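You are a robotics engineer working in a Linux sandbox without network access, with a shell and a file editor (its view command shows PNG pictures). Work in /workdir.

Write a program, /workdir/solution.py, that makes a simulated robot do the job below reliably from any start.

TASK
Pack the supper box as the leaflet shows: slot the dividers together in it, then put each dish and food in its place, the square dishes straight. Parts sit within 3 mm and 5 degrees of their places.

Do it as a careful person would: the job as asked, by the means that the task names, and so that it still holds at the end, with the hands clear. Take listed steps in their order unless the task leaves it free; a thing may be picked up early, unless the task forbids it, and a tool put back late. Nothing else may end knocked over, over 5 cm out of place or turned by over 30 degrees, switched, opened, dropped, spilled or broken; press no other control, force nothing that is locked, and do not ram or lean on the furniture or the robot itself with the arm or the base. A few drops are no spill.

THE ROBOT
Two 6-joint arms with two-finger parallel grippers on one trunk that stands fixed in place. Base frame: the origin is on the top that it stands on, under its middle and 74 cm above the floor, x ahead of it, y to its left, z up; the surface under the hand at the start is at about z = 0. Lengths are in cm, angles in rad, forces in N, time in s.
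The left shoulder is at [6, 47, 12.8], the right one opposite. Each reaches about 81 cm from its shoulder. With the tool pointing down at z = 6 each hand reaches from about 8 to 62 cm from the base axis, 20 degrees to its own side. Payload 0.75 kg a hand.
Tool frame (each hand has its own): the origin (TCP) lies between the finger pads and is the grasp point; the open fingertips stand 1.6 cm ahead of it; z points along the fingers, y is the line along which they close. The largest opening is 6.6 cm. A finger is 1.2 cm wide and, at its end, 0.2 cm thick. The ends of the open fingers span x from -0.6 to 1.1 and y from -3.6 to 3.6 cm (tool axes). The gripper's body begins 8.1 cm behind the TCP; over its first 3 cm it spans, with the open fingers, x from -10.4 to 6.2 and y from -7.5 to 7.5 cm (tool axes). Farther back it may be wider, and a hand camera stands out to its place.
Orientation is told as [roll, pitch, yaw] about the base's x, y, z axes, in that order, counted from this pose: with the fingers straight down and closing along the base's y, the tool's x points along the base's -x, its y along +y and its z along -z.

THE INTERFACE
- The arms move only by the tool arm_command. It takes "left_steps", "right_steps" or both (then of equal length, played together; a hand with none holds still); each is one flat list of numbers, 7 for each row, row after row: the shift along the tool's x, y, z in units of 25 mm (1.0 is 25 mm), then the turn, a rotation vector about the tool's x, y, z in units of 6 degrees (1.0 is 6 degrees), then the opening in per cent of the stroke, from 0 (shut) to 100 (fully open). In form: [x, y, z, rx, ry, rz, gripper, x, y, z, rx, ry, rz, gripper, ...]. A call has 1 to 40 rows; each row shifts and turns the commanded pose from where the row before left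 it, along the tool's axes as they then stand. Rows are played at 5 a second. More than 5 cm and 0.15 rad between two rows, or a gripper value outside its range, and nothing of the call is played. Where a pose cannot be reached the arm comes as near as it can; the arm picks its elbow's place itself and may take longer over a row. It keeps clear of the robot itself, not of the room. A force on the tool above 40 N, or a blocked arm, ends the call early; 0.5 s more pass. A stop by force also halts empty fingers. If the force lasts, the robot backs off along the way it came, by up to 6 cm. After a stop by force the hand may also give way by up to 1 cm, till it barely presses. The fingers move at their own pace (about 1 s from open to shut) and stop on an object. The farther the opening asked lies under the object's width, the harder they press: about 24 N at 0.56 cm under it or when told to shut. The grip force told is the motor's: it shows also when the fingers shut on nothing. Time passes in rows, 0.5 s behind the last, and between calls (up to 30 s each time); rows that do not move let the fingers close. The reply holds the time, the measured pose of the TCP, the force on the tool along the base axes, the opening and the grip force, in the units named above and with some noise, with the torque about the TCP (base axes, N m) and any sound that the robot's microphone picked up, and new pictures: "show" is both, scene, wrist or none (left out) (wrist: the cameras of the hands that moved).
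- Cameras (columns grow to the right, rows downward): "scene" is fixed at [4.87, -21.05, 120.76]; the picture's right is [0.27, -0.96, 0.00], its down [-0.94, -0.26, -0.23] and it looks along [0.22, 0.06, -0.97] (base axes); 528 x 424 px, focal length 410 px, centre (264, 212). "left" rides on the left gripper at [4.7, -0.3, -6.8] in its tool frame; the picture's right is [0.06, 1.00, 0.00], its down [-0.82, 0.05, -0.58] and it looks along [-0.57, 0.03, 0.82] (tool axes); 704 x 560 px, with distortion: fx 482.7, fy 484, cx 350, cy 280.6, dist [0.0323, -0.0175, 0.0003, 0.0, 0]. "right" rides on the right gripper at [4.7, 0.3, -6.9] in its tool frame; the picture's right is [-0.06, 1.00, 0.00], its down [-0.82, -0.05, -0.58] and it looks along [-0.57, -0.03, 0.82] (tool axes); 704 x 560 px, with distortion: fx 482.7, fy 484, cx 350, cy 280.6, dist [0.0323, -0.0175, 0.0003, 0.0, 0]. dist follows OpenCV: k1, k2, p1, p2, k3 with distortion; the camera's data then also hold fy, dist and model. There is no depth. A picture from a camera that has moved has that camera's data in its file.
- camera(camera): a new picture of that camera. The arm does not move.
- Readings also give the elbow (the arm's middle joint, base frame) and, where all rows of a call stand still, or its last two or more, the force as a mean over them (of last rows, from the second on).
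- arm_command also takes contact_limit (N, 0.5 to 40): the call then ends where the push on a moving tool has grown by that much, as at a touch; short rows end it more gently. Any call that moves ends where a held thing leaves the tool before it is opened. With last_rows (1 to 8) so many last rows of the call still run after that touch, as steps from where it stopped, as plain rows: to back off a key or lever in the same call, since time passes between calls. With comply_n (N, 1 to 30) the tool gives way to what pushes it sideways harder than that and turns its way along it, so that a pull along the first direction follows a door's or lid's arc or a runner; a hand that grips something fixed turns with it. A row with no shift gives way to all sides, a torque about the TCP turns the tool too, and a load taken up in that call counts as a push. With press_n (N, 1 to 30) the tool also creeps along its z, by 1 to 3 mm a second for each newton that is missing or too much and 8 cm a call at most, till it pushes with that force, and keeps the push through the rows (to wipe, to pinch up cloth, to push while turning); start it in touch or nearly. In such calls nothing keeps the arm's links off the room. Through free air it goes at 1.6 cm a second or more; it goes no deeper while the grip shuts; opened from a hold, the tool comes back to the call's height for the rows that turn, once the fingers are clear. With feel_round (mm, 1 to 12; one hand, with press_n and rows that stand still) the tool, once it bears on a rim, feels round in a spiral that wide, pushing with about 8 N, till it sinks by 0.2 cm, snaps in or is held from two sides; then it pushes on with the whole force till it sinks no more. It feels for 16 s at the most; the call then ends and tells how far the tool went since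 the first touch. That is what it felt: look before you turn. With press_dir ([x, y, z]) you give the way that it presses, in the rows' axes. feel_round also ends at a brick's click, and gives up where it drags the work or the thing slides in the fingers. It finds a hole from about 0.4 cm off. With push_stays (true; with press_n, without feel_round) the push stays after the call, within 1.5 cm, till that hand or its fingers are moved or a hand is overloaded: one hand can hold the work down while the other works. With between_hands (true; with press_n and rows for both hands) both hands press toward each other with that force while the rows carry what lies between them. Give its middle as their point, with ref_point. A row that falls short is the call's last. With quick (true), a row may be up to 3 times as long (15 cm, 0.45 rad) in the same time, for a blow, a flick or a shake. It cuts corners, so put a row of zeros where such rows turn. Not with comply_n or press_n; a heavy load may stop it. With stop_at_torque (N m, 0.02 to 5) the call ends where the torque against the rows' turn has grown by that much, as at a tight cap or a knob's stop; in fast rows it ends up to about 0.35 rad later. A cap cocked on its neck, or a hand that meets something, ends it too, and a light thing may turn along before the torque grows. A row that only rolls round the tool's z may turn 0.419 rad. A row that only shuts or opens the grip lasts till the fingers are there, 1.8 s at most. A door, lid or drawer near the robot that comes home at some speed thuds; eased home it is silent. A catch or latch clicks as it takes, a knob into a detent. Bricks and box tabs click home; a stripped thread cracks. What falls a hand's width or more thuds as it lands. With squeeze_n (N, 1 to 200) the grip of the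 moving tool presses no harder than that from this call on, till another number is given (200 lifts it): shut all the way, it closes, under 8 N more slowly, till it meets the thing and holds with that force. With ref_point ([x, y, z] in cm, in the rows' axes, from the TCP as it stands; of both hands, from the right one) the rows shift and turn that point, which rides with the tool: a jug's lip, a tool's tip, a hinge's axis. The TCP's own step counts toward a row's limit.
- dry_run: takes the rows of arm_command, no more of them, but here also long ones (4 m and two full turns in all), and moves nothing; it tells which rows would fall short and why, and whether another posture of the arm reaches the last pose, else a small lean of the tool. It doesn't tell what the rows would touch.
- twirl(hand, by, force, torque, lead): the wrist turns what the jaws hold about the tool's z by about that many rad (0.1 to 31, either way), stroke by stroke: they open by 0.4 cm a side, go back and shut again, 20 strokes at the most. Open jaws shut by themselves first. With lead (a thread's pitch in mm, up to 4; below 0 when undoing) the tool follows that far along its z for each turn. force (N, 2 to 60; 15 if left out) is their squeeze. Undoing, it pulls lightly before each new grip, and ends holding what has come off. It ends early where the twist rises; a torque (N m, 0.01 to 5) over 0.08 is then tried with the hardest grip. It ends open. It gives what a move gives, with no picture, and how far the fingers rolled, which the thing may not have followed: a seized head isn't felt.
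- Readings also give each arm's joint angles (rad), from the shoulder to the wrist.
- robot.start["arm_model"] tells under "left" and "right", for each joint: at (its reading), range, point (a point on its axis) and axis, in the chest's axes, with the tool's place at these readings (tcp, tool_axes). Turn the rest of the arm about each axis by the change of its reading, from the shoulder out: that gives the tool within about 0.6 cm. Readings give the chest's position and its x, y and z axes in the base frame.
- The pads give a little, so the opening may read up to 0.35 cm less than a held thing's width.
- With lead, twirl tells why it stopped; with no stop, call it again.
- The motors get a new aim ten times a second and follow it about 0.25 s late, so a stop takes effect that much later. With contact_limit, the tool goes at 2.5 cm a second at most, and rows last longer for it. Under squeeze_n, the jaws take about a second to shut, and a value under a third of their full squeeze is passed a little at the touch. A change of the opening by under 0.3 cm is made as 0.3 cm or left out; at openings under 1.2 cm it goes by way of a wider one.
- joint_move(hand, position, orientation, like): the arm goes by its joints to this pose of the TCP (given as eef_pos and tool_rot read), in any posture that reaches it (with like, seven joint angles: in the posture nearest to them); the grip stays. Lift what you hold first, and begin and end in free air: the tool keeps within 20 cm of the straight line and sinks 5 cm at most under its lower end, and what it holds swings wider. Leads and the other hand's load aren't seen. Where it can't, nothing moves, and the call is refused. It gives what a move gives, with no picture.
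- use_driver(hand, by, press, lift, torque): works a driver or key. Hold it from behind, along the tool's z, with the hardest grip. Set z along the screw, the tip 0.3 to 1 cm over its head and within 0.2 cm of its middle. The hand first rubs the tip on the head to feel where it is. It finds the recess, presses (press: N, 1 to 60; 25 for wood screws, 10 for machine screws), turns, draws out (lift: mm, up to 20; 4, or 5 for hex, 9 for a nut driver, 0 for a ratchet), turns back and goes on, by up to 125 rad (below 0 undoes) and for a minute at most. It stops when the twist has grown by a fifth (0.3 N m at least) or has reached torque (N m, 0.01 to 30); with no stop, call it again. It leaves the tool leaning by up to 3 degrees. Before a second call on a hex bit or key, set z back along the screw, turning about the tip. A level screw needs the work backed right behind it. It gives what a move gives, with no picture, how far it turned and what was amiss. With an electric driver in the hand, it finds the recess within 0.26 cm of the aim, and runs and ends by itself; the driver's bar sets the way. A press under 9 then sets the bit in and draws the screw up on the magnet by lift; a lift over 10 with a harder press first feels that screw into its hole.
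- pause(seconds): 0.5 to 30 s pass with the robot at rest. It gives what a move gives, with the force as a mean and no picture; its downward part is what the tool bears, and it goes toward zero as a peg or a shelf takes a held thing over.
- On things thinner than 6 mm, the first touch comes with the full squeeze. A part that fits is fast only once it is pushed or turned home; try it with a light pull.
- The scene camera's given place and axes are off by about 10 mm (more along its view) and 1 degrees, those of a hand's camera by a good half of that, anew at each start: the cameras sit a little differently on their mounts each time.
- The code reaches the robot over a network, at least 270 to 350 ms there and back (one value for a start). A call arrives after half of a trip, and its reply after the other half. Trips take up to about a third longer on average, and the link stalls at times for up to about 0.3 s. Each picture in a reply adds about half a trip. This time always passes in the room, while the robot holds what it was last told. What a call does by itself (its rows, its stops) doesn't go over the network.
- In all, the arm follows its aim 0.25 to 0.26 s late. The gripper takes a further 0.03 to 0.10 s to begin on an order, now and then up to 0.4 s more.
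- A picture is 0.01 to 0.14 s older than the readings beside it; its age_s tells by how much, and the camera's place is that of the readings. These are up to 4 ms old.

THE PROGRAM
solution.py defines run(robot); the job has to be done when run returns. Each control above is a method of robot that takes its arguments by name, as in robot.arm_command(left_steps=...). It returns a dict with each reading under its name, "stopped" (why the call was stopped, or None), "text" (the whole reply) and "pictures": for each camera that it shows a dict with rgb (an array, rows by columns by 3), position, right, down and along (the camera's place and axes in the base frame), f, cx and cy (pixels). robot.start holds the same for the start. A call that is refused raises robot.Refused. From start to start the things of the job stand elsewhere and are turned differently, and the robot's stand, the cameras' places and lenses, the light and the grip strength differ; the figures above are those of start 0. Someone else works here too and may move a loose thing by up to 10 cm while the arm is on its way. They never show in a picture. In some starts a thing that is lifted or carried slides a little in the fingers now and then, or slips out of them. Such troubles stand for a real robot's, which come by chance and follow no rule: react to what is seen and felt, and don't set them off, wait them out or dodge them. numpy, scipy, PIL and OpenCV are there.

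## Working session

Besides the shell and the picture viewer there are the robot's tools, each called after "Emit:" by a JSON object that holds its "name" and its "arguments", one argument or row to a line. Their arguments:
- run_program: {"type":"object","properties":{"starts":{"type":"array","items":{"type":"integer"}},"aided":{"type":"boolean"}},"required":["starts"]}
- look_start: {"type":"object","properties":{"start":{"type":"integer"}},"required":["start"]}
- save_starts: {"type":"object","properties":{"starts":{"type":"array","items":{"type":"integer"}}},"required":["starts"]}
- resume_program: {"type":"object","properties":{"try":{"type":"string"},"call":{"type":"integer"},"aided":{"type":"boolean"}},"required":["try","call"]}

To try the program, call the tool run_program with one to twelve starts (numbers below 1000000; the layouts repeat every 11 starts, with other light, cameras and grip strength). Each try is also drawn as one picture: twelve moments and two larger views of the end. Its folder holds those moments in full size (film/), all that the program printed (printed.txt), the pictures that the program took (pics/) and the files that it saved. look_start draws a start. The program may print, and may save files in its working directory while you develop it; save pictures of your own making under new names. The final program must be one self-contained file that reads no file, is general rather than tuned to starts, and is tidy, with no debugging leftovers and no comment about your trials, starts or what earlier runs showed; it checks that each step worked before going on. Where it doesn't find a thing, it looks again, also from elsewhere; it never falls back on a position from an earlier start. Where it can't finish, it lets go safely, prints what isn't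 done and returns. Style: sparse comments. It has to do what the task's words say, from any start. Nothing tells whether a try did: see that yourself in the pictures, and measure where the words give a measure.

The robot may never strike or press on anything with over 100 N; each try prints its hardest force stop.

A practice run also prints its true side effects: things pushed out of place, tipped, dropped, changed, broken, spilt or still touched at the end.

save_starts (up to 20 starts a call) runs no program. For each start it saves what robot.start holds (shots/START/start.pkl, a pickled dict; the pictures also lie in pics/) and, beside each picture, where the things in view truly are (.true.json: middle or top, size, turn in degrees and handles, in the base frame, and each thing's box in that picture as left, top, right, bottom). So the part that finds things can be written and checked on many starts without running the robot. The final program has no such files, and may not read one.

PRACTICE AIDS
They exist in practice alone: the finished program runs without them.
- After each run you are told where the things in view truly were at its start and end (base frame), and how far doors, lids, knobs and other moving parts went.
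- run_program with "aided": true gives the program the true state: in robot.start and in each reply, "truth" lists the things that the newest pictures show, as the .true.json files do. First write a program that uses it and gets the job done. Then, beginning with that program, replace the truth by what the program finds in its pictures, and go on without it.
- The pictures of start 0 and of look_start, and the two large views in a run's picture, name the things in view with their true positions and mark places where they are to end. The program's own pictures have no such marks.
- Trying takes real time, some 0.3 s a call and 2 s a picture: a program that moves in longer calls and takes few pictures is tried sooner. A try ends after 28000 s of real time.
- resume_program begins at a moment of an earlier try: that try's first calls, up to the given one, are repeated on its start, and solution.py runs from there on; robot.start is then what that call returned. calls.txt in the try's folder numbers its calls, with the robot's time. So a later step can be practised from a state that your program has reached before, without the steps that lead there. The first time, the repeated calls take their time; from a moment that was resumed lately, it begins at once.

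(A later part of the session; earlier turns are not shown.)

```bash
cd /workdir; cat src/10_geometry.py src/20_arm.py
```

```text
"""Packs the supper box: dividers, then dishes, then foods, as the leaflet shows.

Each arm first calibrates its joints and its camera on the rim of the box. Things are then
found by colour, located by fitting their outlines, and checked after they are put down.
Lengths are in cm, angles in rad, poses are 4 x 4 matrices; the table top is z = 0.
"""
import functools
import itertools
from dataclasses import dataclass, field

import cv2
import numpy as np
from scipy.spatial.transform import Rotation

DEG = np.pi / 180
X, Y, Z = range(3)


class Trouble(Exception):
    """A step did not work out."""


# ---------------------------------------------------------------- geometry

def first(pair):
    return pair[0]


def shift(x=0.0, y=0.0, z=0.0):
    pose = np.eye(4)
    pose[:3, 3] = x, y, z
    return pose


def turn(axis, angle):
    """Rotation about a coordinate axis, for one angle or an array of them."""
    i, j = (axis + 1) % 3, (axis + 2) % 3
    pose = np.zeros(np.shape(angle) + (4, 4))
    pose[..., axis, axis] = pose[..., 3, 3] = 1
    pose[..., i, i] = pose[..., j, j] = np.cos(angle)
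    pose[..., j, i] = np.sin(angle)
    pose[..., i, j] = -pose[..., j, i]
    return pose


def motion(step):
    """The pose of a shift and a rotation vector."""
    pose = shift(*step[:3])
    pose[:3, :3] = cv2.Rodrigues(np.array(step[3:], float))[0]
    return pose


def inverse(pose):
    return np.linalg.inv(pose)


def offset(start, end):
    """The shift and rotation vector that lead from start to end, in the axes of start."""
    step = inverse(start) @ end
    return np.r_[step[:3, 3], Rotation.from_matrix(step[:3, :3]).as_rotvec()]


def moved(pose, points):
    return points @ np.swapaxes(pose[..., :3, :3], -1, -2) + pose[..., None, :3, 3]


def flat(x, y, yaw, z=0.0):
    return shift(x, y, z) @ turn(Z, yaw)


def heading(pose):
    return np.arctan2(pose[1, 0], pose[0, 0])


def level(pose):
    return flat(*pose[:2, 3], heading(pose))


def righted(pose):
    return flat(*pose[:2, 3], heading(pose), pose[2, 3])


def lean(pose):
    return np.arccos(np.clip(pose[2, 2], -1, 1))


def length(vectors):
    return np.linalg.norm(vectors, axis=-1)


def unit(vectors):
    return vectors / np.maximum(length(vectors), 1e-9)[..., None]


def grid(*axes):
    return np.array(list(itertools.product(*axes)), float)


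def corners(size):
    return grid(*[(-s / 2, s / 2) for s in size])


def carried(pose, blocks):
    return [(pose @ at, half) for at, half in blocks]


def block(x, y, z, *half):
    """A box from its middle and three half sizes, or an upright cylinder from a radius and a half height."""
    return shift(x, y, z), np.array(half, float)


def distance_to(blocks, centres, radii=0.0):
    """The least distance of each set of balls from the blocks."""
    least = np.full(centres.shape[:-2], np.inf)
    for pose, half in blocks:
        local = np.abs(moved(inverse(pose), centres))
        beyond = (local if len(half) == 3 else np.stack([length(local[..., :2]), local[..., 2]], -1)) - half
        least = np.minimum(least, (length(np.maximum(beyond, 0)) + np.minimum(beyond.max(-1), 0) - radii).min(-1))
    return least


def blocked(blocks, eyes, points):
    """For each eye and point, whether a block lies between them."""
    hit = np.zeros(np.broadcast_shapes(eyes.shape, points.shape)[:-1], bool)
    for pose, half in blocks:
        half = half if len(half) == 3 else half[[0, 0, 1]] * [0.9, 0.9, 1]
        start, end = moved(inverse(pose), eyes), moved(inverse(pose), points)
        times = (np.array([-half, half]).reshape(2, *[1] * hit.ndim, 3) - start) / (end - start + 1e-9)
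        hit |= np.maximum(times.min(0).max(-1), 0) < np.minimum(times.max(0).min(-1), 0.99)
    return hit


def robust_fit(misses, start, spread, tolerance, rounds=5):
    """Gauss-Newton with Cauchy weights and a prior of the given widths about zero."""
    values = np.array(start, float)
    for _ in range(rounds):
        errors = misses(values)
        slopes = np.array([misses(values + step) - errors for step in np.diag(spread) * 1e-4]) * 1e4
        weighted = slopes / (tolerance ** 2 + errors ** 2)
        values -= spread * np.linalg.solve(weighted @ slopes.T + np.eye(len(values)),
                                           weighted @ errors + values / spread)
    return values


# ---------------------------------------------------------------- arm

# The tool frame used here has its origin between the fingertips.
TIP = shift(0.36, 0, 1.55)
UPPER_ARM, FOREARM, WRIST = (5.96, 0, 30.0), 30.0, 19.97
JOINT_LOW = np.array([-2.9, -1.3, 0.6, -1.6, 0.25, -2.95])
JOINT_HIGH = np.array([2.9, 1.16, 2.75, 1.6, 2.1, 2.95])
SWING = np.array([0.5, 1.8, -2.0, 0.9, 0.9, 0.7]) * DEG
WIDEST_BAND = np.array([0.07, 1.5, 0.45, 0.1, 0.1, 0.05]) * DEG
STIFFNESS = np.array([200, 230, 230, 90, 115, 40]) * 100  # N cm per rad
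ROW_UNITS = np.array([2.5] * 3 + [6 * DEG] * 3)
FULL_OPENING = 6.6
PARKED = np.array([0.0, -0.55, 2.0, 0.0, 1.45, 0.0])

# One finger as cross-sections: z, least and most x, inner and outer y from the pad.
FINGER = np.array([[0.0, -0.51, 0.5, 0.0, 0.17], [-5.2, -2.37, 1.52, 0.51, 2.47],
                   [-6.0, -2.7, 2.2, 0.58, 2.6], [-7.2, -3.15, 2.55, 0.65, 2.7]])
# Rail, camera, motor and bracket of the gripper as balls: x, y, z, radius.
GRIPPER = np.array([(-0.4, y, -11.8, 2.6) for y in np.linspace(-5.8, 5.8, 5)]
                   + [(-0.4, y, -8.8, 2.2) for y in (-4.4, -2, 2, 4.4)]
                   + [(4.8, 0, -9.4, 1.4), (2.6, 0, -10.2, 1.2), (-8.2, 0, -14.6, 3.2), (-4.5, 0, -15.5, 2.2),
                      (-0.4, 0, -15.5, 3.4), (-0.4, 0, -19, 3.6), (-0.4, 0, -22, 4.2)])


def links(joints):
    """Upper arm, forearm and TCP as seen from the shoulder."""
    q = np.moveaxis(joints, -1, 0)
    upper = turn(Z, q[0]) @ turn(Y, q[1])
    fore = upper @ shift(*UPPER_ARM) @ turn(Y, q[2])
    tcp = fore @ shift(z=FOREARM) @ turn(Z, q[3]) @ turn(Y, q[4]) @ turn(Z, q[5]) @ shift(z=WRIST)
    return upper, fore, tcp


def joints_for(tcp):
    wrist = tcp[..., :3, 3] - WRIST * tcp[..., :3, 2]
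    upper, crook = np.hypot(UPPER_ARM[0], UPPER_ARM[2]), np.arctan2(UPPER_ARM[0], UPPER_ARM[2])
    bend = np.arccos(np.clip((length(wrist) ** 2 - upper ** 2 - FOREARM ** 2) / (2 * upper * FOREARM), -1, 1))
    waist = np.arctan2(wrist[..., 1], wrist[..., 0])
    shoulder = (np.arctan2(length(wrist[..., :2]), wrist[..., 2]) - crook
                - np.arctan2(FOREARM * np.sin(bend), upper + FOREARM * np.cos(bend)))
    rest = turn(Y, -shoulder - bend - crook) @ turn(Z, -waist) @ tcp
    return np.stack([waist, shoulder, bend + crook, np.arctan2(rest[..., 1, 2], rest[..., 0, 2]),
                     np.arccos(np.clip(rest[..., 2, 2], -1, 1)), np.arctan2(rest[..., 2, 1], -rest[..., 2, 0])], -1)


def outreach(joints):
    """How far the wrist is from the waist's axis."""
    shoulder, elbow = joints[..., 1], joints[..., 2]
    return UPPER_ARM[0] * np.cos(shoulder) + UPPER_ARM[2] * np.sin(shoulder) + FOREARM * np.sin(shoulder + elbow)


def within_limits(joints):
    return ((joints > JOINT_LOW) & (joints < JOINT_HIGH)).all(-1) & (outreach(joints) > 8)


def paced(start, end, pace):
    """Joint positions on the way to end, one for each row of at most pace cm."""
    steps = np.diff(links(np.linspace(start, end, 21))[2], axis=0) * 20
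    rows = max(length(steps[:, :3, 3]).max() / pace, length(steps[:, :3, :3].reshape(20, 9)).max() / 0.195)
    return list(np.linspace(start, end, int(rows) + 2)[1:])


def bearing(joints):
    """How far the aim must lead the joints for each newton with which the hand is to push down."""
    return (links(joints)[2] - links(joints + 1e-5 * np.eye(6))[2])[:, 2, 3] / 1e-5 / STIFFNESS


def pointing(yaw, tilt=0.0):
    """Fingers down, then tipped about their closing axis toward the heading yaw."""
    return turn(Z, yaw) @ turn(Y, np.pi - tilt)


def finger_points(opening, sides, depths, across=2):
    x0, x1, y0, y1 = (np.interp(depths, -FINGER[:, 0], column) for column in FINGER.T[1:])
    return np.vstack([np.c_[x, side * (opening / 2 + y), -np.asarray(depths)]
                      for side in sides for x in np.linspace(x0, x1, across) for y in (y0, y1)])


def hand_balls(opening, fine=False):
    depths = np.r_[np.linspace(0, 4, 11), 5.2, 7.2] if fine else np.linspace(0, 7.2, 7)
    points = finger_points(opening, (1, -1), depths, 2 + fine)
    return np.vstack([points, GRIPPER[:, :3]]), np.r_[np.zeros(len(points)), GRIPPER[:, 3]]


class Arm:
    """One arm with its camera. Its joints have friction, so each is led beyond its goal."""

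    def __init__(self, robot, name):
        self.robot, self.name = robot, name
        self.shoulder = shift(6, 47 if name == 'left' else -47, 12.8)
        self.read(robot.start)
        picture = robot.start['pictures'][name]
        camera = shift(*picture['position'])
        camera[:3, :3] = Rotation.from_matrix(np.c_[picture['right'], picture['down'], picture['along']]).as_matrix()
        self.given_mount = inverse(self.tcp @ TIP) @ camera
        self.lens = np.array([[picture['f'], 0, picture['cx']], [0, picture['fy'], picture['cy']], [0, 0, 1]])
        self.size = picture['rgb'].shape[1::-1]
        self.undistortion = cv2.initUndistortRectifyMap(self.lens, np.array(picture['dist'], float), None,
                                                        self.lens, self.size, cv2.CV_32FC1)
        self.set_errors(np.zeros(18))
        self.aim, self.sag, self.band, self.way = self.tcp, np.zeros(6), np.zeros(6), np.zeros(6)
        self.jaws = self.opening
        self.held, self.hold, self.width = None, None, None
        self.gain = np.full(3, 1 / 150)

    def set_errors(self, errors):
        """Joint zeros, the stand and the camera mount, six numbers each."""
        self.errors = errors
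        self.base = self.shoulder @ motion(errors[6:12])
        self.mount = motion(errors[12:]) @ self.given_mount

    def read(self, reply):
        self.reply = reply
        self.tcp = shift(*reply[self.name + '_eef_pos']) @ np.diag([-1.0, 1, -1, 1])
        self.tcp[:3, :3] = Rotation.from_euler('xyz', reply[self.name + '_tool_rot']).as_matrix() @ self.tcp[:3, :3]
        self.joints = joints_for(inverse(self.shoulder) @ self.tcp)
        self.opening = reply[self.name + '_opening']

    def tool(self, joints=None):
        """Where the fingertips truly are at these readings."""
        return self.base @ links((self.joints if joints is None else joints) + self.errors[:6])[2] @ TIP

    def load(self):
        return self.tool() @ self.hold

    def solve(self, tool):
        return joints_for(inverse(self.base) @ tool @ inverse(TIP)) - self.errors[:6]

    def balls(self, joints=None):
        """Centres and radii of balls that cover the load, the hand, the forearm and the upper arm."""
        upper, fore, tcp = (self.base @ link
                            for link in links((self.joints if joints is None else joints) + self.errors[:6]))
        along, (hand, radii) = np.linspace(0.15, 1, 6)[:, None], hand_balls(self.opening)
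        load = moved(self.hold, self.held.kind.hull) if self.held else np.zeros((0, 3))
        centres = np.concatenate([moved(tcp @ TIP, np.vstack([load, hand])),
                                  moved(fore, along * [0, 0, FOREARM]), moved(upper, along * UPPER_ARM)], -2)
        return centres, np.r_[np.zeros(len(load)), radii, np.full(12, 4.5)]

    def play(self, aims, **options):
        """Sends joint aims as rows."""
        for k in range(0, len(aims), 40):
            aim, steps = self.aim, []
            for joints in aims[k:k + 40]:
                row = np.round(offset(aim, self.shoulder @ links(joints)[2]) / ROW_UNITS, 4)
                aim = aim @ motion(row * ROW_UNITS)
                steps += [*row.tolist(), round(float(np.clip(self.jaws / FULL_OPENING, 0, 1)) * 100, 1)]
            try:
                self.read(self.robot.arm_command(**{self.name + '_steps': steps}, **options))
            except self.robot.Refused as refusal:
                raise Trouble(f'a move of the {self.name} arm was refused ({refusal})') from refusal
            self.aim = aim
            if self.reply['stopped'] or 'out of reach' in self.reply['text']:
                self.aim, self.way = self.tcp, np.zeros(6)
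                raise Trouble(f'the {self.name} arm was stopped ({self.reply["stopped"] or "out of reach"})')

    def aimed(self):
        return joints_for(inverse(self.shoulder) @ self.aim)

    def follow(self, path, pace=3.5, learn=0.0):
        """Goes through the joint positions of path at pace cm a row."""
        aims, here = [self.aimed()], self.joints
        for goal in path:
            way = np.where(np.abs(goal - here) > 0.03 * DEG, np.sign(goal - here), self.way)
            lead = self.sag + way * self.band
            if (way != self.way).any():
                aims += paced(aims[-1], here + lead, 3.5)
            aims += paced(aims[-1], goal + lead, pace)
            here, self.way = goal, way
        self.play(aims[1:])
        self.sag = np.clip(self.sag + learn * (here - self.joints), -3 * DEG, 3 * DEG)

    def swing(self):
        """Moves the joints slowly to and fro, which shows the middle and the width of their dead bands here."""
        middle, leads = self.joints + self.sag, []
        for way in (1, -1):
            self.play(np.linspace(self.aimed(), middle + way * SWING, 8)[1:])
            leads.append(self.aimed() - self.joints)
        self.sag, self.way = np.mean(leads, 0), -np.sign(SWING)
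        self.band = np.minimum(np.abs(leads[0] - leads[1]) / 2, WIDEST_BAND)
        note('swing', self.name, self.sag / DEG, self.band / DEG)

    def line(self, start, end):
        step = offset(start, end)
        parts = int(max(length(step[:3]) / 1.5, length(step[3:]) / 0.1)) + 1
        return self.solve(np.array([start @ motion(step * k / parts) for k in range(1, parts + 1)]))

    def slide(self, *tools, pace=1.2, learn=0.7):
        """Goes through the tool poses on straight lines."""
        path = np.vstack([self.line(*pair) for pair in zip((self.tool(),) + tools, tools)])
        if np.abs(np.diff(np.vstack([self.joints, path]), axis=0)).max() > 0.6:
            raise Trouble(f'the {self.name} arm has no straight way')
        self.follow(path, pace, learn)

    def nudge(self, tool, tries=1):
        """Shifts the aim by what the hand lacks to tool, which leaves the friction in the joints as it is."""
        for _ in range(tries):
            step = (self.shoulder @ links(self.solve(tool))[2] - self.tcp)[:3, 3]
            if length(step) < 0.15:
                break
            rows = int(length(step) / 0.5) + 1
            aims = np.array([shift(*step * k / rows) @ self.aim for k in range(1, rows + 1)])
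            self.play(joints_for(inverse(self.shoulder) @ aims))

    def trim(self, pose, hold, points, slack):
        """Brings the points of a thing at hold in the hand within slack of their places at pose, in free air.

        The wrist moves in uneven steps, so this takes some tries. The shoulder, which sticks most, is left out."""
        def misses(joints):
            return ((moved(inverse(pose) @ self.tool(joints) @ hold, points) - points) / slack).reshape(*joints.shape[:-1], -1)

        ease = np.array([1, 0, 0.3, 1, 1, 1]) * 0.5 * DEG
        for k in range(30):
            errors = misses(self.joints)
            note('trim', k, errors.reshape(-1, 3) * slack)
            if np.abs(errors).max() < 1 + k / 40:
                return True
            slopes = (misses(self.joints + 0.01 * np.diag(ease)) - errors) * 100
            step = -0.6 * ease * np.linalg.solve(slopes @ slopes.T + np.eye(6), slopes @ errors)
            self.play([self.aimed() + step] * 2)
        return False

    def settle(self, pose, hold, points, slack, way=(0, 0, -1)):
        """Comes along a way until the points of a thing at hold in the hand are within slack of their places at pose."""
        tool = pose @ inverse(hold)
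        for k in range(6):
            self.slide(shift(*np.multiply(way, -0.6)) @ tool, tool, pace=0.4, learn=0.6)
            miss = moved(inverse(pose) @ self.tool() @ hold, points) - points
            note('settle', self.name, k, np.abs(miss).max(0))
            if (np.abs(miss) < np.multiply(slack, 1 + k / 6)).all():
                break

    def press(self, lowest, most):
        """Pushes straight down, with up to most newtons, till the fingertips are at lowest or sink no more."""
        start, force = self.tool(), 6
        while force <= most and self.tool()[2, 3] > lowest and self.reply[self.name + '_ft_force'][2] < 29:
            height = self.tool()[2, 3]
            joints = self.solve(shift(z=height - 0.25 - start[2, 3]) @ start)
            self.play(np.linspace(self.aimed(), joints + self.sag + force * bearing(joints), 4)[1:])
            force += 4 * (height - self.tool()[2, 3] < 0.15)
            note('press', force, (self.tool() - start)[:3, 3], self.reply[self.name + '_ft_force'])

    def relax(self):
        """Aims at the middle of the dead bands, where the joints neither push nor creep."""
        self.play(paced(self.aimed(), self.joints + self.sag, 0.5))
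        self.way = np.zeros(6)

    def set_jaws(self, opening, squeeze=200):
        self.jaws = opening
        self.play([self.aimed()] * 2, squeeze_n=squeeze)

    def picture(self):
        self.play([self.aimed()], show='wrist')
        return View(self, self.reply['pictures'][self.name]['rgb'])
```

```bash
cd /workdir; cat src/30_view.py src/40_box.py
```

```text
# ---------------------------------------------------------------- pictures

BRIGHTER, LESS_RED = np.full(3, 1 / 3), np.array([-1.0, 1, 0])
MAP_CELL = 0.5
MAP = np.dstack(np.meshgrid(np.arange(-3, 73, MAP_CELL), np.arange(-68, 58, MAP_CELL), [0]))


@functools.lru_cache(60)
def tint(view, colour):
    """How well each pixel fits a range of hue, saturation, value and chroma, from 0 to 1."""
    smooth = cv2.GaussianBlur(view.rgb * np.float32(view.arm.gain), (0, 0), 1.2)
    hue, saturation, value = cv2.split(cv2.cvtColor(smooth, cv2.COLOR_RGB2HSV))
    fit, channels = 1, ((hue + 60) % 360 - 60, saturation, value, saturation * value)
    for channel, (low, high), soft in zip(channels, colour, (3, 0.08, 0.2, 0.12)):
        fit = fit * np.clip(0.5 + np.minimum(channel - low, high - channel) / soft, 0, 1)
    return fit


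def project(lens, points):
    return points[..., :2] / np.maximum(points[..., 2:], 0.3) * lens.diagonal()[:2] + lens[:2, 2]


def sample(image, pixels):
    if not pixels.size:
        return np.zeros(pixels.shape[:2] + image.shape[2:])
    pixels = pixels.astype(np.float32)
    return cv2.remap(image, pixels[..., 0], pixels[..., 1], cv2.INTER_LINEAR, borderMode=cv2.BORDER_REPLICATE)


def fill(mask, pixels, value=1):
    cv2.fillConvexPoly(mask, cv2.convexHull(np.clip(np.round(pixels), -9999, 9999).astype(np.int32)), value)


def draw_fingers(mask, lens, tool, opening):
    """Marks the fingers of a gripper whose tool frame is given in the camera's frame."""
    for side, depths in itertools.product((1, -1), ((0, 5.2), (5.2, 7.2))):
        fill(mask, project(lens, moved(tool, finger_points(opening, [side], depths))))


def finger_mask(arm, opening, margin):
    mask = np.zeros(arm.size[::-1], np.uint8)
    draw_fingers(mask, arm.lens, inverse(arm.mount), opening)
    mask[[0, -1]] = mask[:, [0, -1]] = 1
    return cv2.dilate(mask, np.ones((2 * margin + 1,) * 2, np.uint8))


def marked(mask, pixels):
    column, row = np.moveaxis(np.clip(pixels, 0, np.array(mask.shape[::-1]) - 1).astype(int), -1, 0)
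    return mask[row, column] > 0


def view_weight(rays):
    """Higher for rays to a camera that is near and overhead."""
    return 40 * np.maximum(rays[..., 2], 0) / (rays ** 2).sum(-1) * np.minimum(40 / length(rays), 1)


def peak(values):
    """Where each row is highest, between its samples, and how high."""
    rows, best = np.arange(len(values)), values[:, 1:-1].argmax(1) + 1
    before, top, after = (values[rows, best + k] for k in (-1, 0, 1))
    return best + np.clip((before - after) / np.minimum(2 * (before - 2 * top + after), -1e-9), -0.5, 0.5), top


def strokes(segments, spacing):
    """Points and directions along segments (start, end, colour weights of the edge)."""
    points, tangents, weights = [], [], []
    for start, end, weight in segments:
        run = np.subtract(end, start)
        count = int(length(run) / spacing) + 1
        points.append(start + (np.arange(count)[:, None] + 0.5) / count * run)
        tangents.append(np.tile(unit(run), (count, 1)))
        weights.append(np.tile(weight, (count, 1)))
    return np.vstack(points), np.vstack(tangents), np.vstack(weights)


@dataclass
class Matches:
    """Points of a model and the edges found for them in a picture."""
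    lens: np.ndarray
    points: np.ndarray
    pixels: np.ndarray
    normals: np.ndarray
    sought: int

    def misses(self, pose):
        return ((project(self.lens, moved(pose, self.points)) - self.pixels) * self.normals).sum(1)


class View:
    """An undistorted picture of a hand camera."""

    def __init__(self, arm, rgb):
        self.arm, self.joints, self.opening, self.lens = arm, arm.joints, arm.opening, arm.lens
        self.rgb = cv2.remap(rgb, *arm.undistortion, cv2.INTER_CUBIC, borderMode=cv2.BORDER_REPLICATE)
        self.correction, self.mate = np.eye(4), None
        self.hide()

    @property
    def camera(self):
        return self.correction @ self.arm.tool(self.joints) @ self.arm.mount

    def hide(self, other=None):
        """Masks the camera's own fingers and, if the other arm is given, both arms; mate is that arm's joints."""
        self.hidden = finger_mask(self.arm, self.opening, 6)
        if other:
            back, mask = inverse(self.camera), np.zeros_like(self.hidden)
            draw_fingers(mask, self.lens, back @ other.tool(self.mate), other.opening)
            centres, radii = (np.concatenate([theirs, own[-12:]])
                              for theirs, own in zip(other.balls(self.mate), self.arm.balls(self.joints)))
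            for centre, radius in zip(moved(back, centres), radii):
                if radius and centre[2] > radius:
                    fill(mask, project(self.lens, centre + corners([1.7 * radius] * 3)))
            self.hidden |= cv2.dilate(mask, np.ones((9, 9), np.uint8))

    def cover(self, blocks):
        for pose, half in blocks:
            mask = np.zeros_like(self.hidden)
            fill(mask, self.pixels(moved(pose, corners(2 * half))))
            self.hidden |= cv2.dilate(mask, np.ones((5, 5), np.uint8))

    def pixels(self, points):
        return project(self.lens, moved(inverse(self.camera), points))

    def sees(self, points):
        return ~marked(self.hidden, self.pixels(points)) & (moved(inverse(self.camera), points)[..., 2] > 3)

    def weight(self, points):
        return view_weight(self.camera[:3, 3] - points)

    def from_above(self, image, height):
        """The image laid on a level plane, and where that plane is seen."""
        points = MAP + [0, 0, height]
        seen = self.sees(points)
        return sample(np.float32(image), self.pixels(points)) * seen, seen

    def match(self, pose, points, tangents, reach, strength, masked=True):
        """Seeks edges across the outline of a model whose pose is given in the camera's frame.

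        strength rates the places on lines that run outward across it; an edge rates over 1."""
        pixels = project(self.lens, moved(pose, points))
        along = unit(project(self.lens, moved(pose, points + 0.01 * tangents)) - pixels)
        normals = along[:, ::-1] * [1, -1]
        lines = pixels[:, None] + np.arange(-reach - 1.5, reach + 1.6, 0.5)[:, None] * normals[:, None]
        colours = np.mean([sample(self.rgb, lines + k * along[:, None]) for k in (-1.5, -0.5, 0.5, 1.5)], 0)
        rating = strength(lines, colours)
        sought = (moved(pose, points)[:, 2] > 2) & (pixels > 5).all(1) & (pixels < np.subtract(self.arm.size, 6)).all(1)
        if masked:
            rating[marked(self.hidden, lines[:, 2:-2])] = 0
            sought &= ~marked(self.hidden, pixels)
        place, top = peak(rating)
        good = sought & (top > 1)
        found = pixels + (place[:, None] / 2 - reach - 0.5) * normals
        return Matches(self.lens, points[good], found[good], normals[good], sought.sum())

    def match_segments(self, pose, segments, spacing, reach, blocks=(), masked=True):
        """Matches straight edges (start, end, the colour weights that rise across it)."""
        outline = strokes(segments, spacing)
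        points, tangents, weights = (part[~blocked(blocks, inverse(pose)[None, :3, 3], outline[0])] for part in outline)

        def strength(_, colours):
            signal = ((102 * (colours / 255) ** 2.2 if reach <= 6 else colours / 8) * weights[:, None]).sum(2)
            return signal[:, 4:] - signal[:, :-4]

        return self.match(pose, points, tangents, reach, strength, masked)


def refine(pose, spread, reaches, eyes, seek, play=0.0, frame=np.eye(4)):
    """Fits a pose to edges. eyes are (view, camera pose), spread the prior's widths along the axes of frame.

    Each camera may be off by play. Returns the pose, the share of the sought points that lie
    on an edge, and the matches."""
    spread = np.maximum(np.r_[spread, np.tile([play, play, 2 * play], len(eyes) * (play > 0))], 1e-5)
    backs, values = [inverse(camera) for _, camera in eyes], np.zeros(len(spread))
    centre = shift(*(pose - frame)[:3, 3]) @ frame
    attitude = inverse(centre) @ pose

    def seen(v):
        trial = centre @ motion(v[:6]) @ attitude
        return [shift(*v[6 + 3 * k:9 + 3 * k]) @ back @ trial for k, back in enumerate(backs)]

    def misses(v):
        return np.concatenate([m.misses(at) for m, at in zip(matches, seen(v))])

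    for reach in reaches:
        matches = [seek(view, at, reach) for (view, _), at in zip(eyes, seen(values))]
        values = robust_fit(misses, values, spread, max(reach / 4, 0.8), 4)
    share = (np.abs(misses(values)) < 1.4).sum() / max(sum(m.sought for m in matches), 20)
    return centre @ motion(values[:6]) @ attitude, share, matches


def rectangles(chart, size, rim, steps, count):
    """The level poses at which a rectangle is most filled, and its surround least, in a chart."""
    radius = int((length(np.array(size)) / 2 + rim) / MAP_CELL)
    points = np.dstack(np.meshgrid(*[np.arange(-radius, radius + 1) * MAP_CELL] * 2))
    scores = []
    for yaw in np.arange(steps) * np.pi / steps:
        beyond = (np.abs(points @ turn(Z, yaw)[:2, :2]) - np.array(size) / 2).max(2)
        inside, around = beyond < 0, (beyond > rim / 3) & (beyond < rim)
        kernel = np.float32(inside / inside.sum() - around / around.sum())
        scores.append(cv2.filter2D(np.float32(chart), -1, kernel, borderType=cv2.BORDER_CONSTANT))
    best, poses = np.max(scores, 0), []
    for _ in range(count):
        row, column = np.unravel_index(best.argmax(), best.shape)
        poses.append(flat(*MAP[row, column, :2], np.argmax([score[row, column] for score in scores]) * np.pi / steps))
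        best[(np.abs(moved(inverse(poses[-1]), MAP)[..., :2]) < np.array(size) / 2 + rim).all(2)] = -9
    return poses

# ---------------------------------------------------------------- box and calibration

BOX_INSIDE, BOX_HEIGHT, BOX_FLOOR, SLOT_TOP = (27.0, 18.0), 4.4, 0.6, 4.2
SLOT_DEPTH = SLOT_TOP - BOX_FLOOR
BOX_RIM = grid(np.linspace(-13.5, 13.5, 7), (-9, 9), [BOX_HEIGHT])
BOX_RIM = np.vstack([BOX_RIM, grid((-13.5, 13.5), np.linspace(-4.5, 4.5, 3), [BOX_HEIGHT])])
BOX_LINES = (grid(np.arange(-13, 14), (-9, 0, 9), [BOX_HEIGHT]),
             grid((-13.5, -4.6, 4.6, 13.5), np.arange(-8.5, 9), [BOX_HEIGHT]))
BOX_WALLS = [wall for way in (1, -1) for wall in (block(13.8 * way, 0, 2.2, 0.3, 9.6, 2.2),
                                                   block(0, 9.3 * way, 2.2, 14.1, 0.3, 2.2))]
TABLE_COLOUR = np.array([1, 0.733, 0.48])
ERROR_SPREAD = np.r_[np.array([1, 1, 1, 3, 3, 3]) * DEG, [0.5] * 3, [0.5 * DEG] * 3, [0.6] * 3, [0.8 * DEG] * 3]


def match_box(view, pose, reach, blocks=(), divided=False):
    """The red-to-black edges of the rim and the dividers and, close up, the rim against the table."""
    eye, segments = inverse(pose)[:3, 3], []
    for side in range(4):
        spin = turn(Z, side * np.pi / 2)
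        far, wide = (13.51, 9.0) if side % 2 == 0 else (9.0, 13.51)
        out = spin[:3, 0] @ eye
        lines = [(far + 0.03, 4.38, LESS_RED) if out > far else (far, 4.29, LESS_RED)]
        if reach < 10 and out < far + 0.5:
            lines.append((far + 0.585, 4.38, BRIGHTER))
        if divided:
            lines += [(x - 0.3, SLOT_TOP, LESS_RED) for x in ((0,) if side % 2 else (-4.6, 4.6)) if out > x]
        segments += [(*moved(spin, np.array([[x, wide - 0.5, z], [x, 0.5 - wide, z]])), tone) for x, z, tone in lines]
    return view.match_segments(pose, segments, 0.6 if length(eye) > 22 else 0.3, reach, blocks)


def spot_box(views):
    chart = max((view.from_above(view.rgb[..., 0] > 2.0 * view.rgb[..., 1] + 10, BOX_HEIGHT)[0] for view in views),
                key=np.sum)
    return rectangles(chart, BOX_INSIDE, 3, 60, 1)[0] if chart.sum() > 500 else None


def match_fingers(view, pose, reach):
    segments = []
    for side in (1, -1):
        chain = (np.array([[-2.13, 0.45, -4.55], [-0.51, 0, 0], [0.5, 0, 0], [0.5, 0.168, 0], [1.0, 1.3, -2.55]])
                 + [0, view.opening / 2, 0]) * [1, side, 1]
        for start, end in (chain[0:2], chain[1:3], chain[3:5]):
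            start, end = start + 0.12 * unit(end - start), end + 0.12 * unit(start - end)
            segments.append((start, end, BRIGHTER) if side > 0 else (end, start, BRIGHTER))
    return view.match_segments(pose, segments, 0.1, reach, masked=False)


def measure_fingers(views):
    """Matches the outline of the open fingers in the mean of pictures with various backgrounds."""
    arm = views[0].arm
    blend = View(arm, views[0].rgb)
    blend.rgb, blend.opening = np.mean([view.rgb for view in views], 0, np.float32), views[0].opening
    pose, share, matches = refine(np.eye(4), ERROR_SPREAD[12:] * [1, 1, 1, 2, 2, 2], (70, 45, 25, 12, 6, 3, 3),
                                  [(blend, arm.given_mount)], match_fingers)
    if share < 0.6:
        raise Trouble(f'the {arm.name} camera does not show its fingers')
    arm.set_errors(np.r_[arm.errors[:12], offset(pose, np.eye(4))])
    return matches[0]


def adjust(arms, box, sightings, fingers):
    """Finds the arms' errors and the box's pose that explain all sightings (view, matches) of the rim."""
    spread = np.r_[np.tile(ERROR_SPREAD, len(arms)), 20, 20, 1]

    def misses(values):
        for arm, errors in zip(arms, values[:-3].reshape(-1, 18)):
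            arm.set_errors(errors)
        pose = box @ flat(*values[-3:])
        return np.concatenate([matches.misses(inverse(view.camera) @ pose) for view, matches in sightings]
                              + [fingers[arm].misses(inverse(arm.mount)) for arm in arms])

    values = np.concatenate([arm.errors for arm in arms] + [np.zeros(3)])
    for tolerance in (30, 6, 1.5):
        values = robust_fit(misses, values, spread, tolerance, 3)
    misses(values)
    return box @ flat(*values[-3:])


def sight_box(view, box):
    """Matches the rim in one picture without trusting the camera's pose."""
    spread, eyes = [4, 4, 4, 0.1, 0.1, 0.1], [(view, view.camera)]
    for fresh in (False, True):
        start = spot_box([view]) if fresh else box
        if start is not None:
            start = start @ turn(Z, np.pi * (start[:2, 0] @ box[:2, 0] < 0))
            _, share, matches = refine(start, spread, (45, 25, 12, 6, 3, 3), eyes, match_box)
            if share > 0.8 and len(matches[0].points) > 90:
                return view, matches[0]
    return None


def balance(views):
    """Sets a camera's colour gains so that the table has its usual colour."""
    points = grid(np.arange(5, 55, 2), np.arange(-55, 50, 2), [0])
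    colours = 1.0 + np.vstack([sample(view.rgb, view.pixels(points[view.sees(points)])[None])[0]
                               for view in views if view.sees(points).any()])
    views[0].arm.gain = TABLE_COLOUR / (np.median(colours[:, 1]) * np.median(colours / colours[:, 1:2], 0))
```

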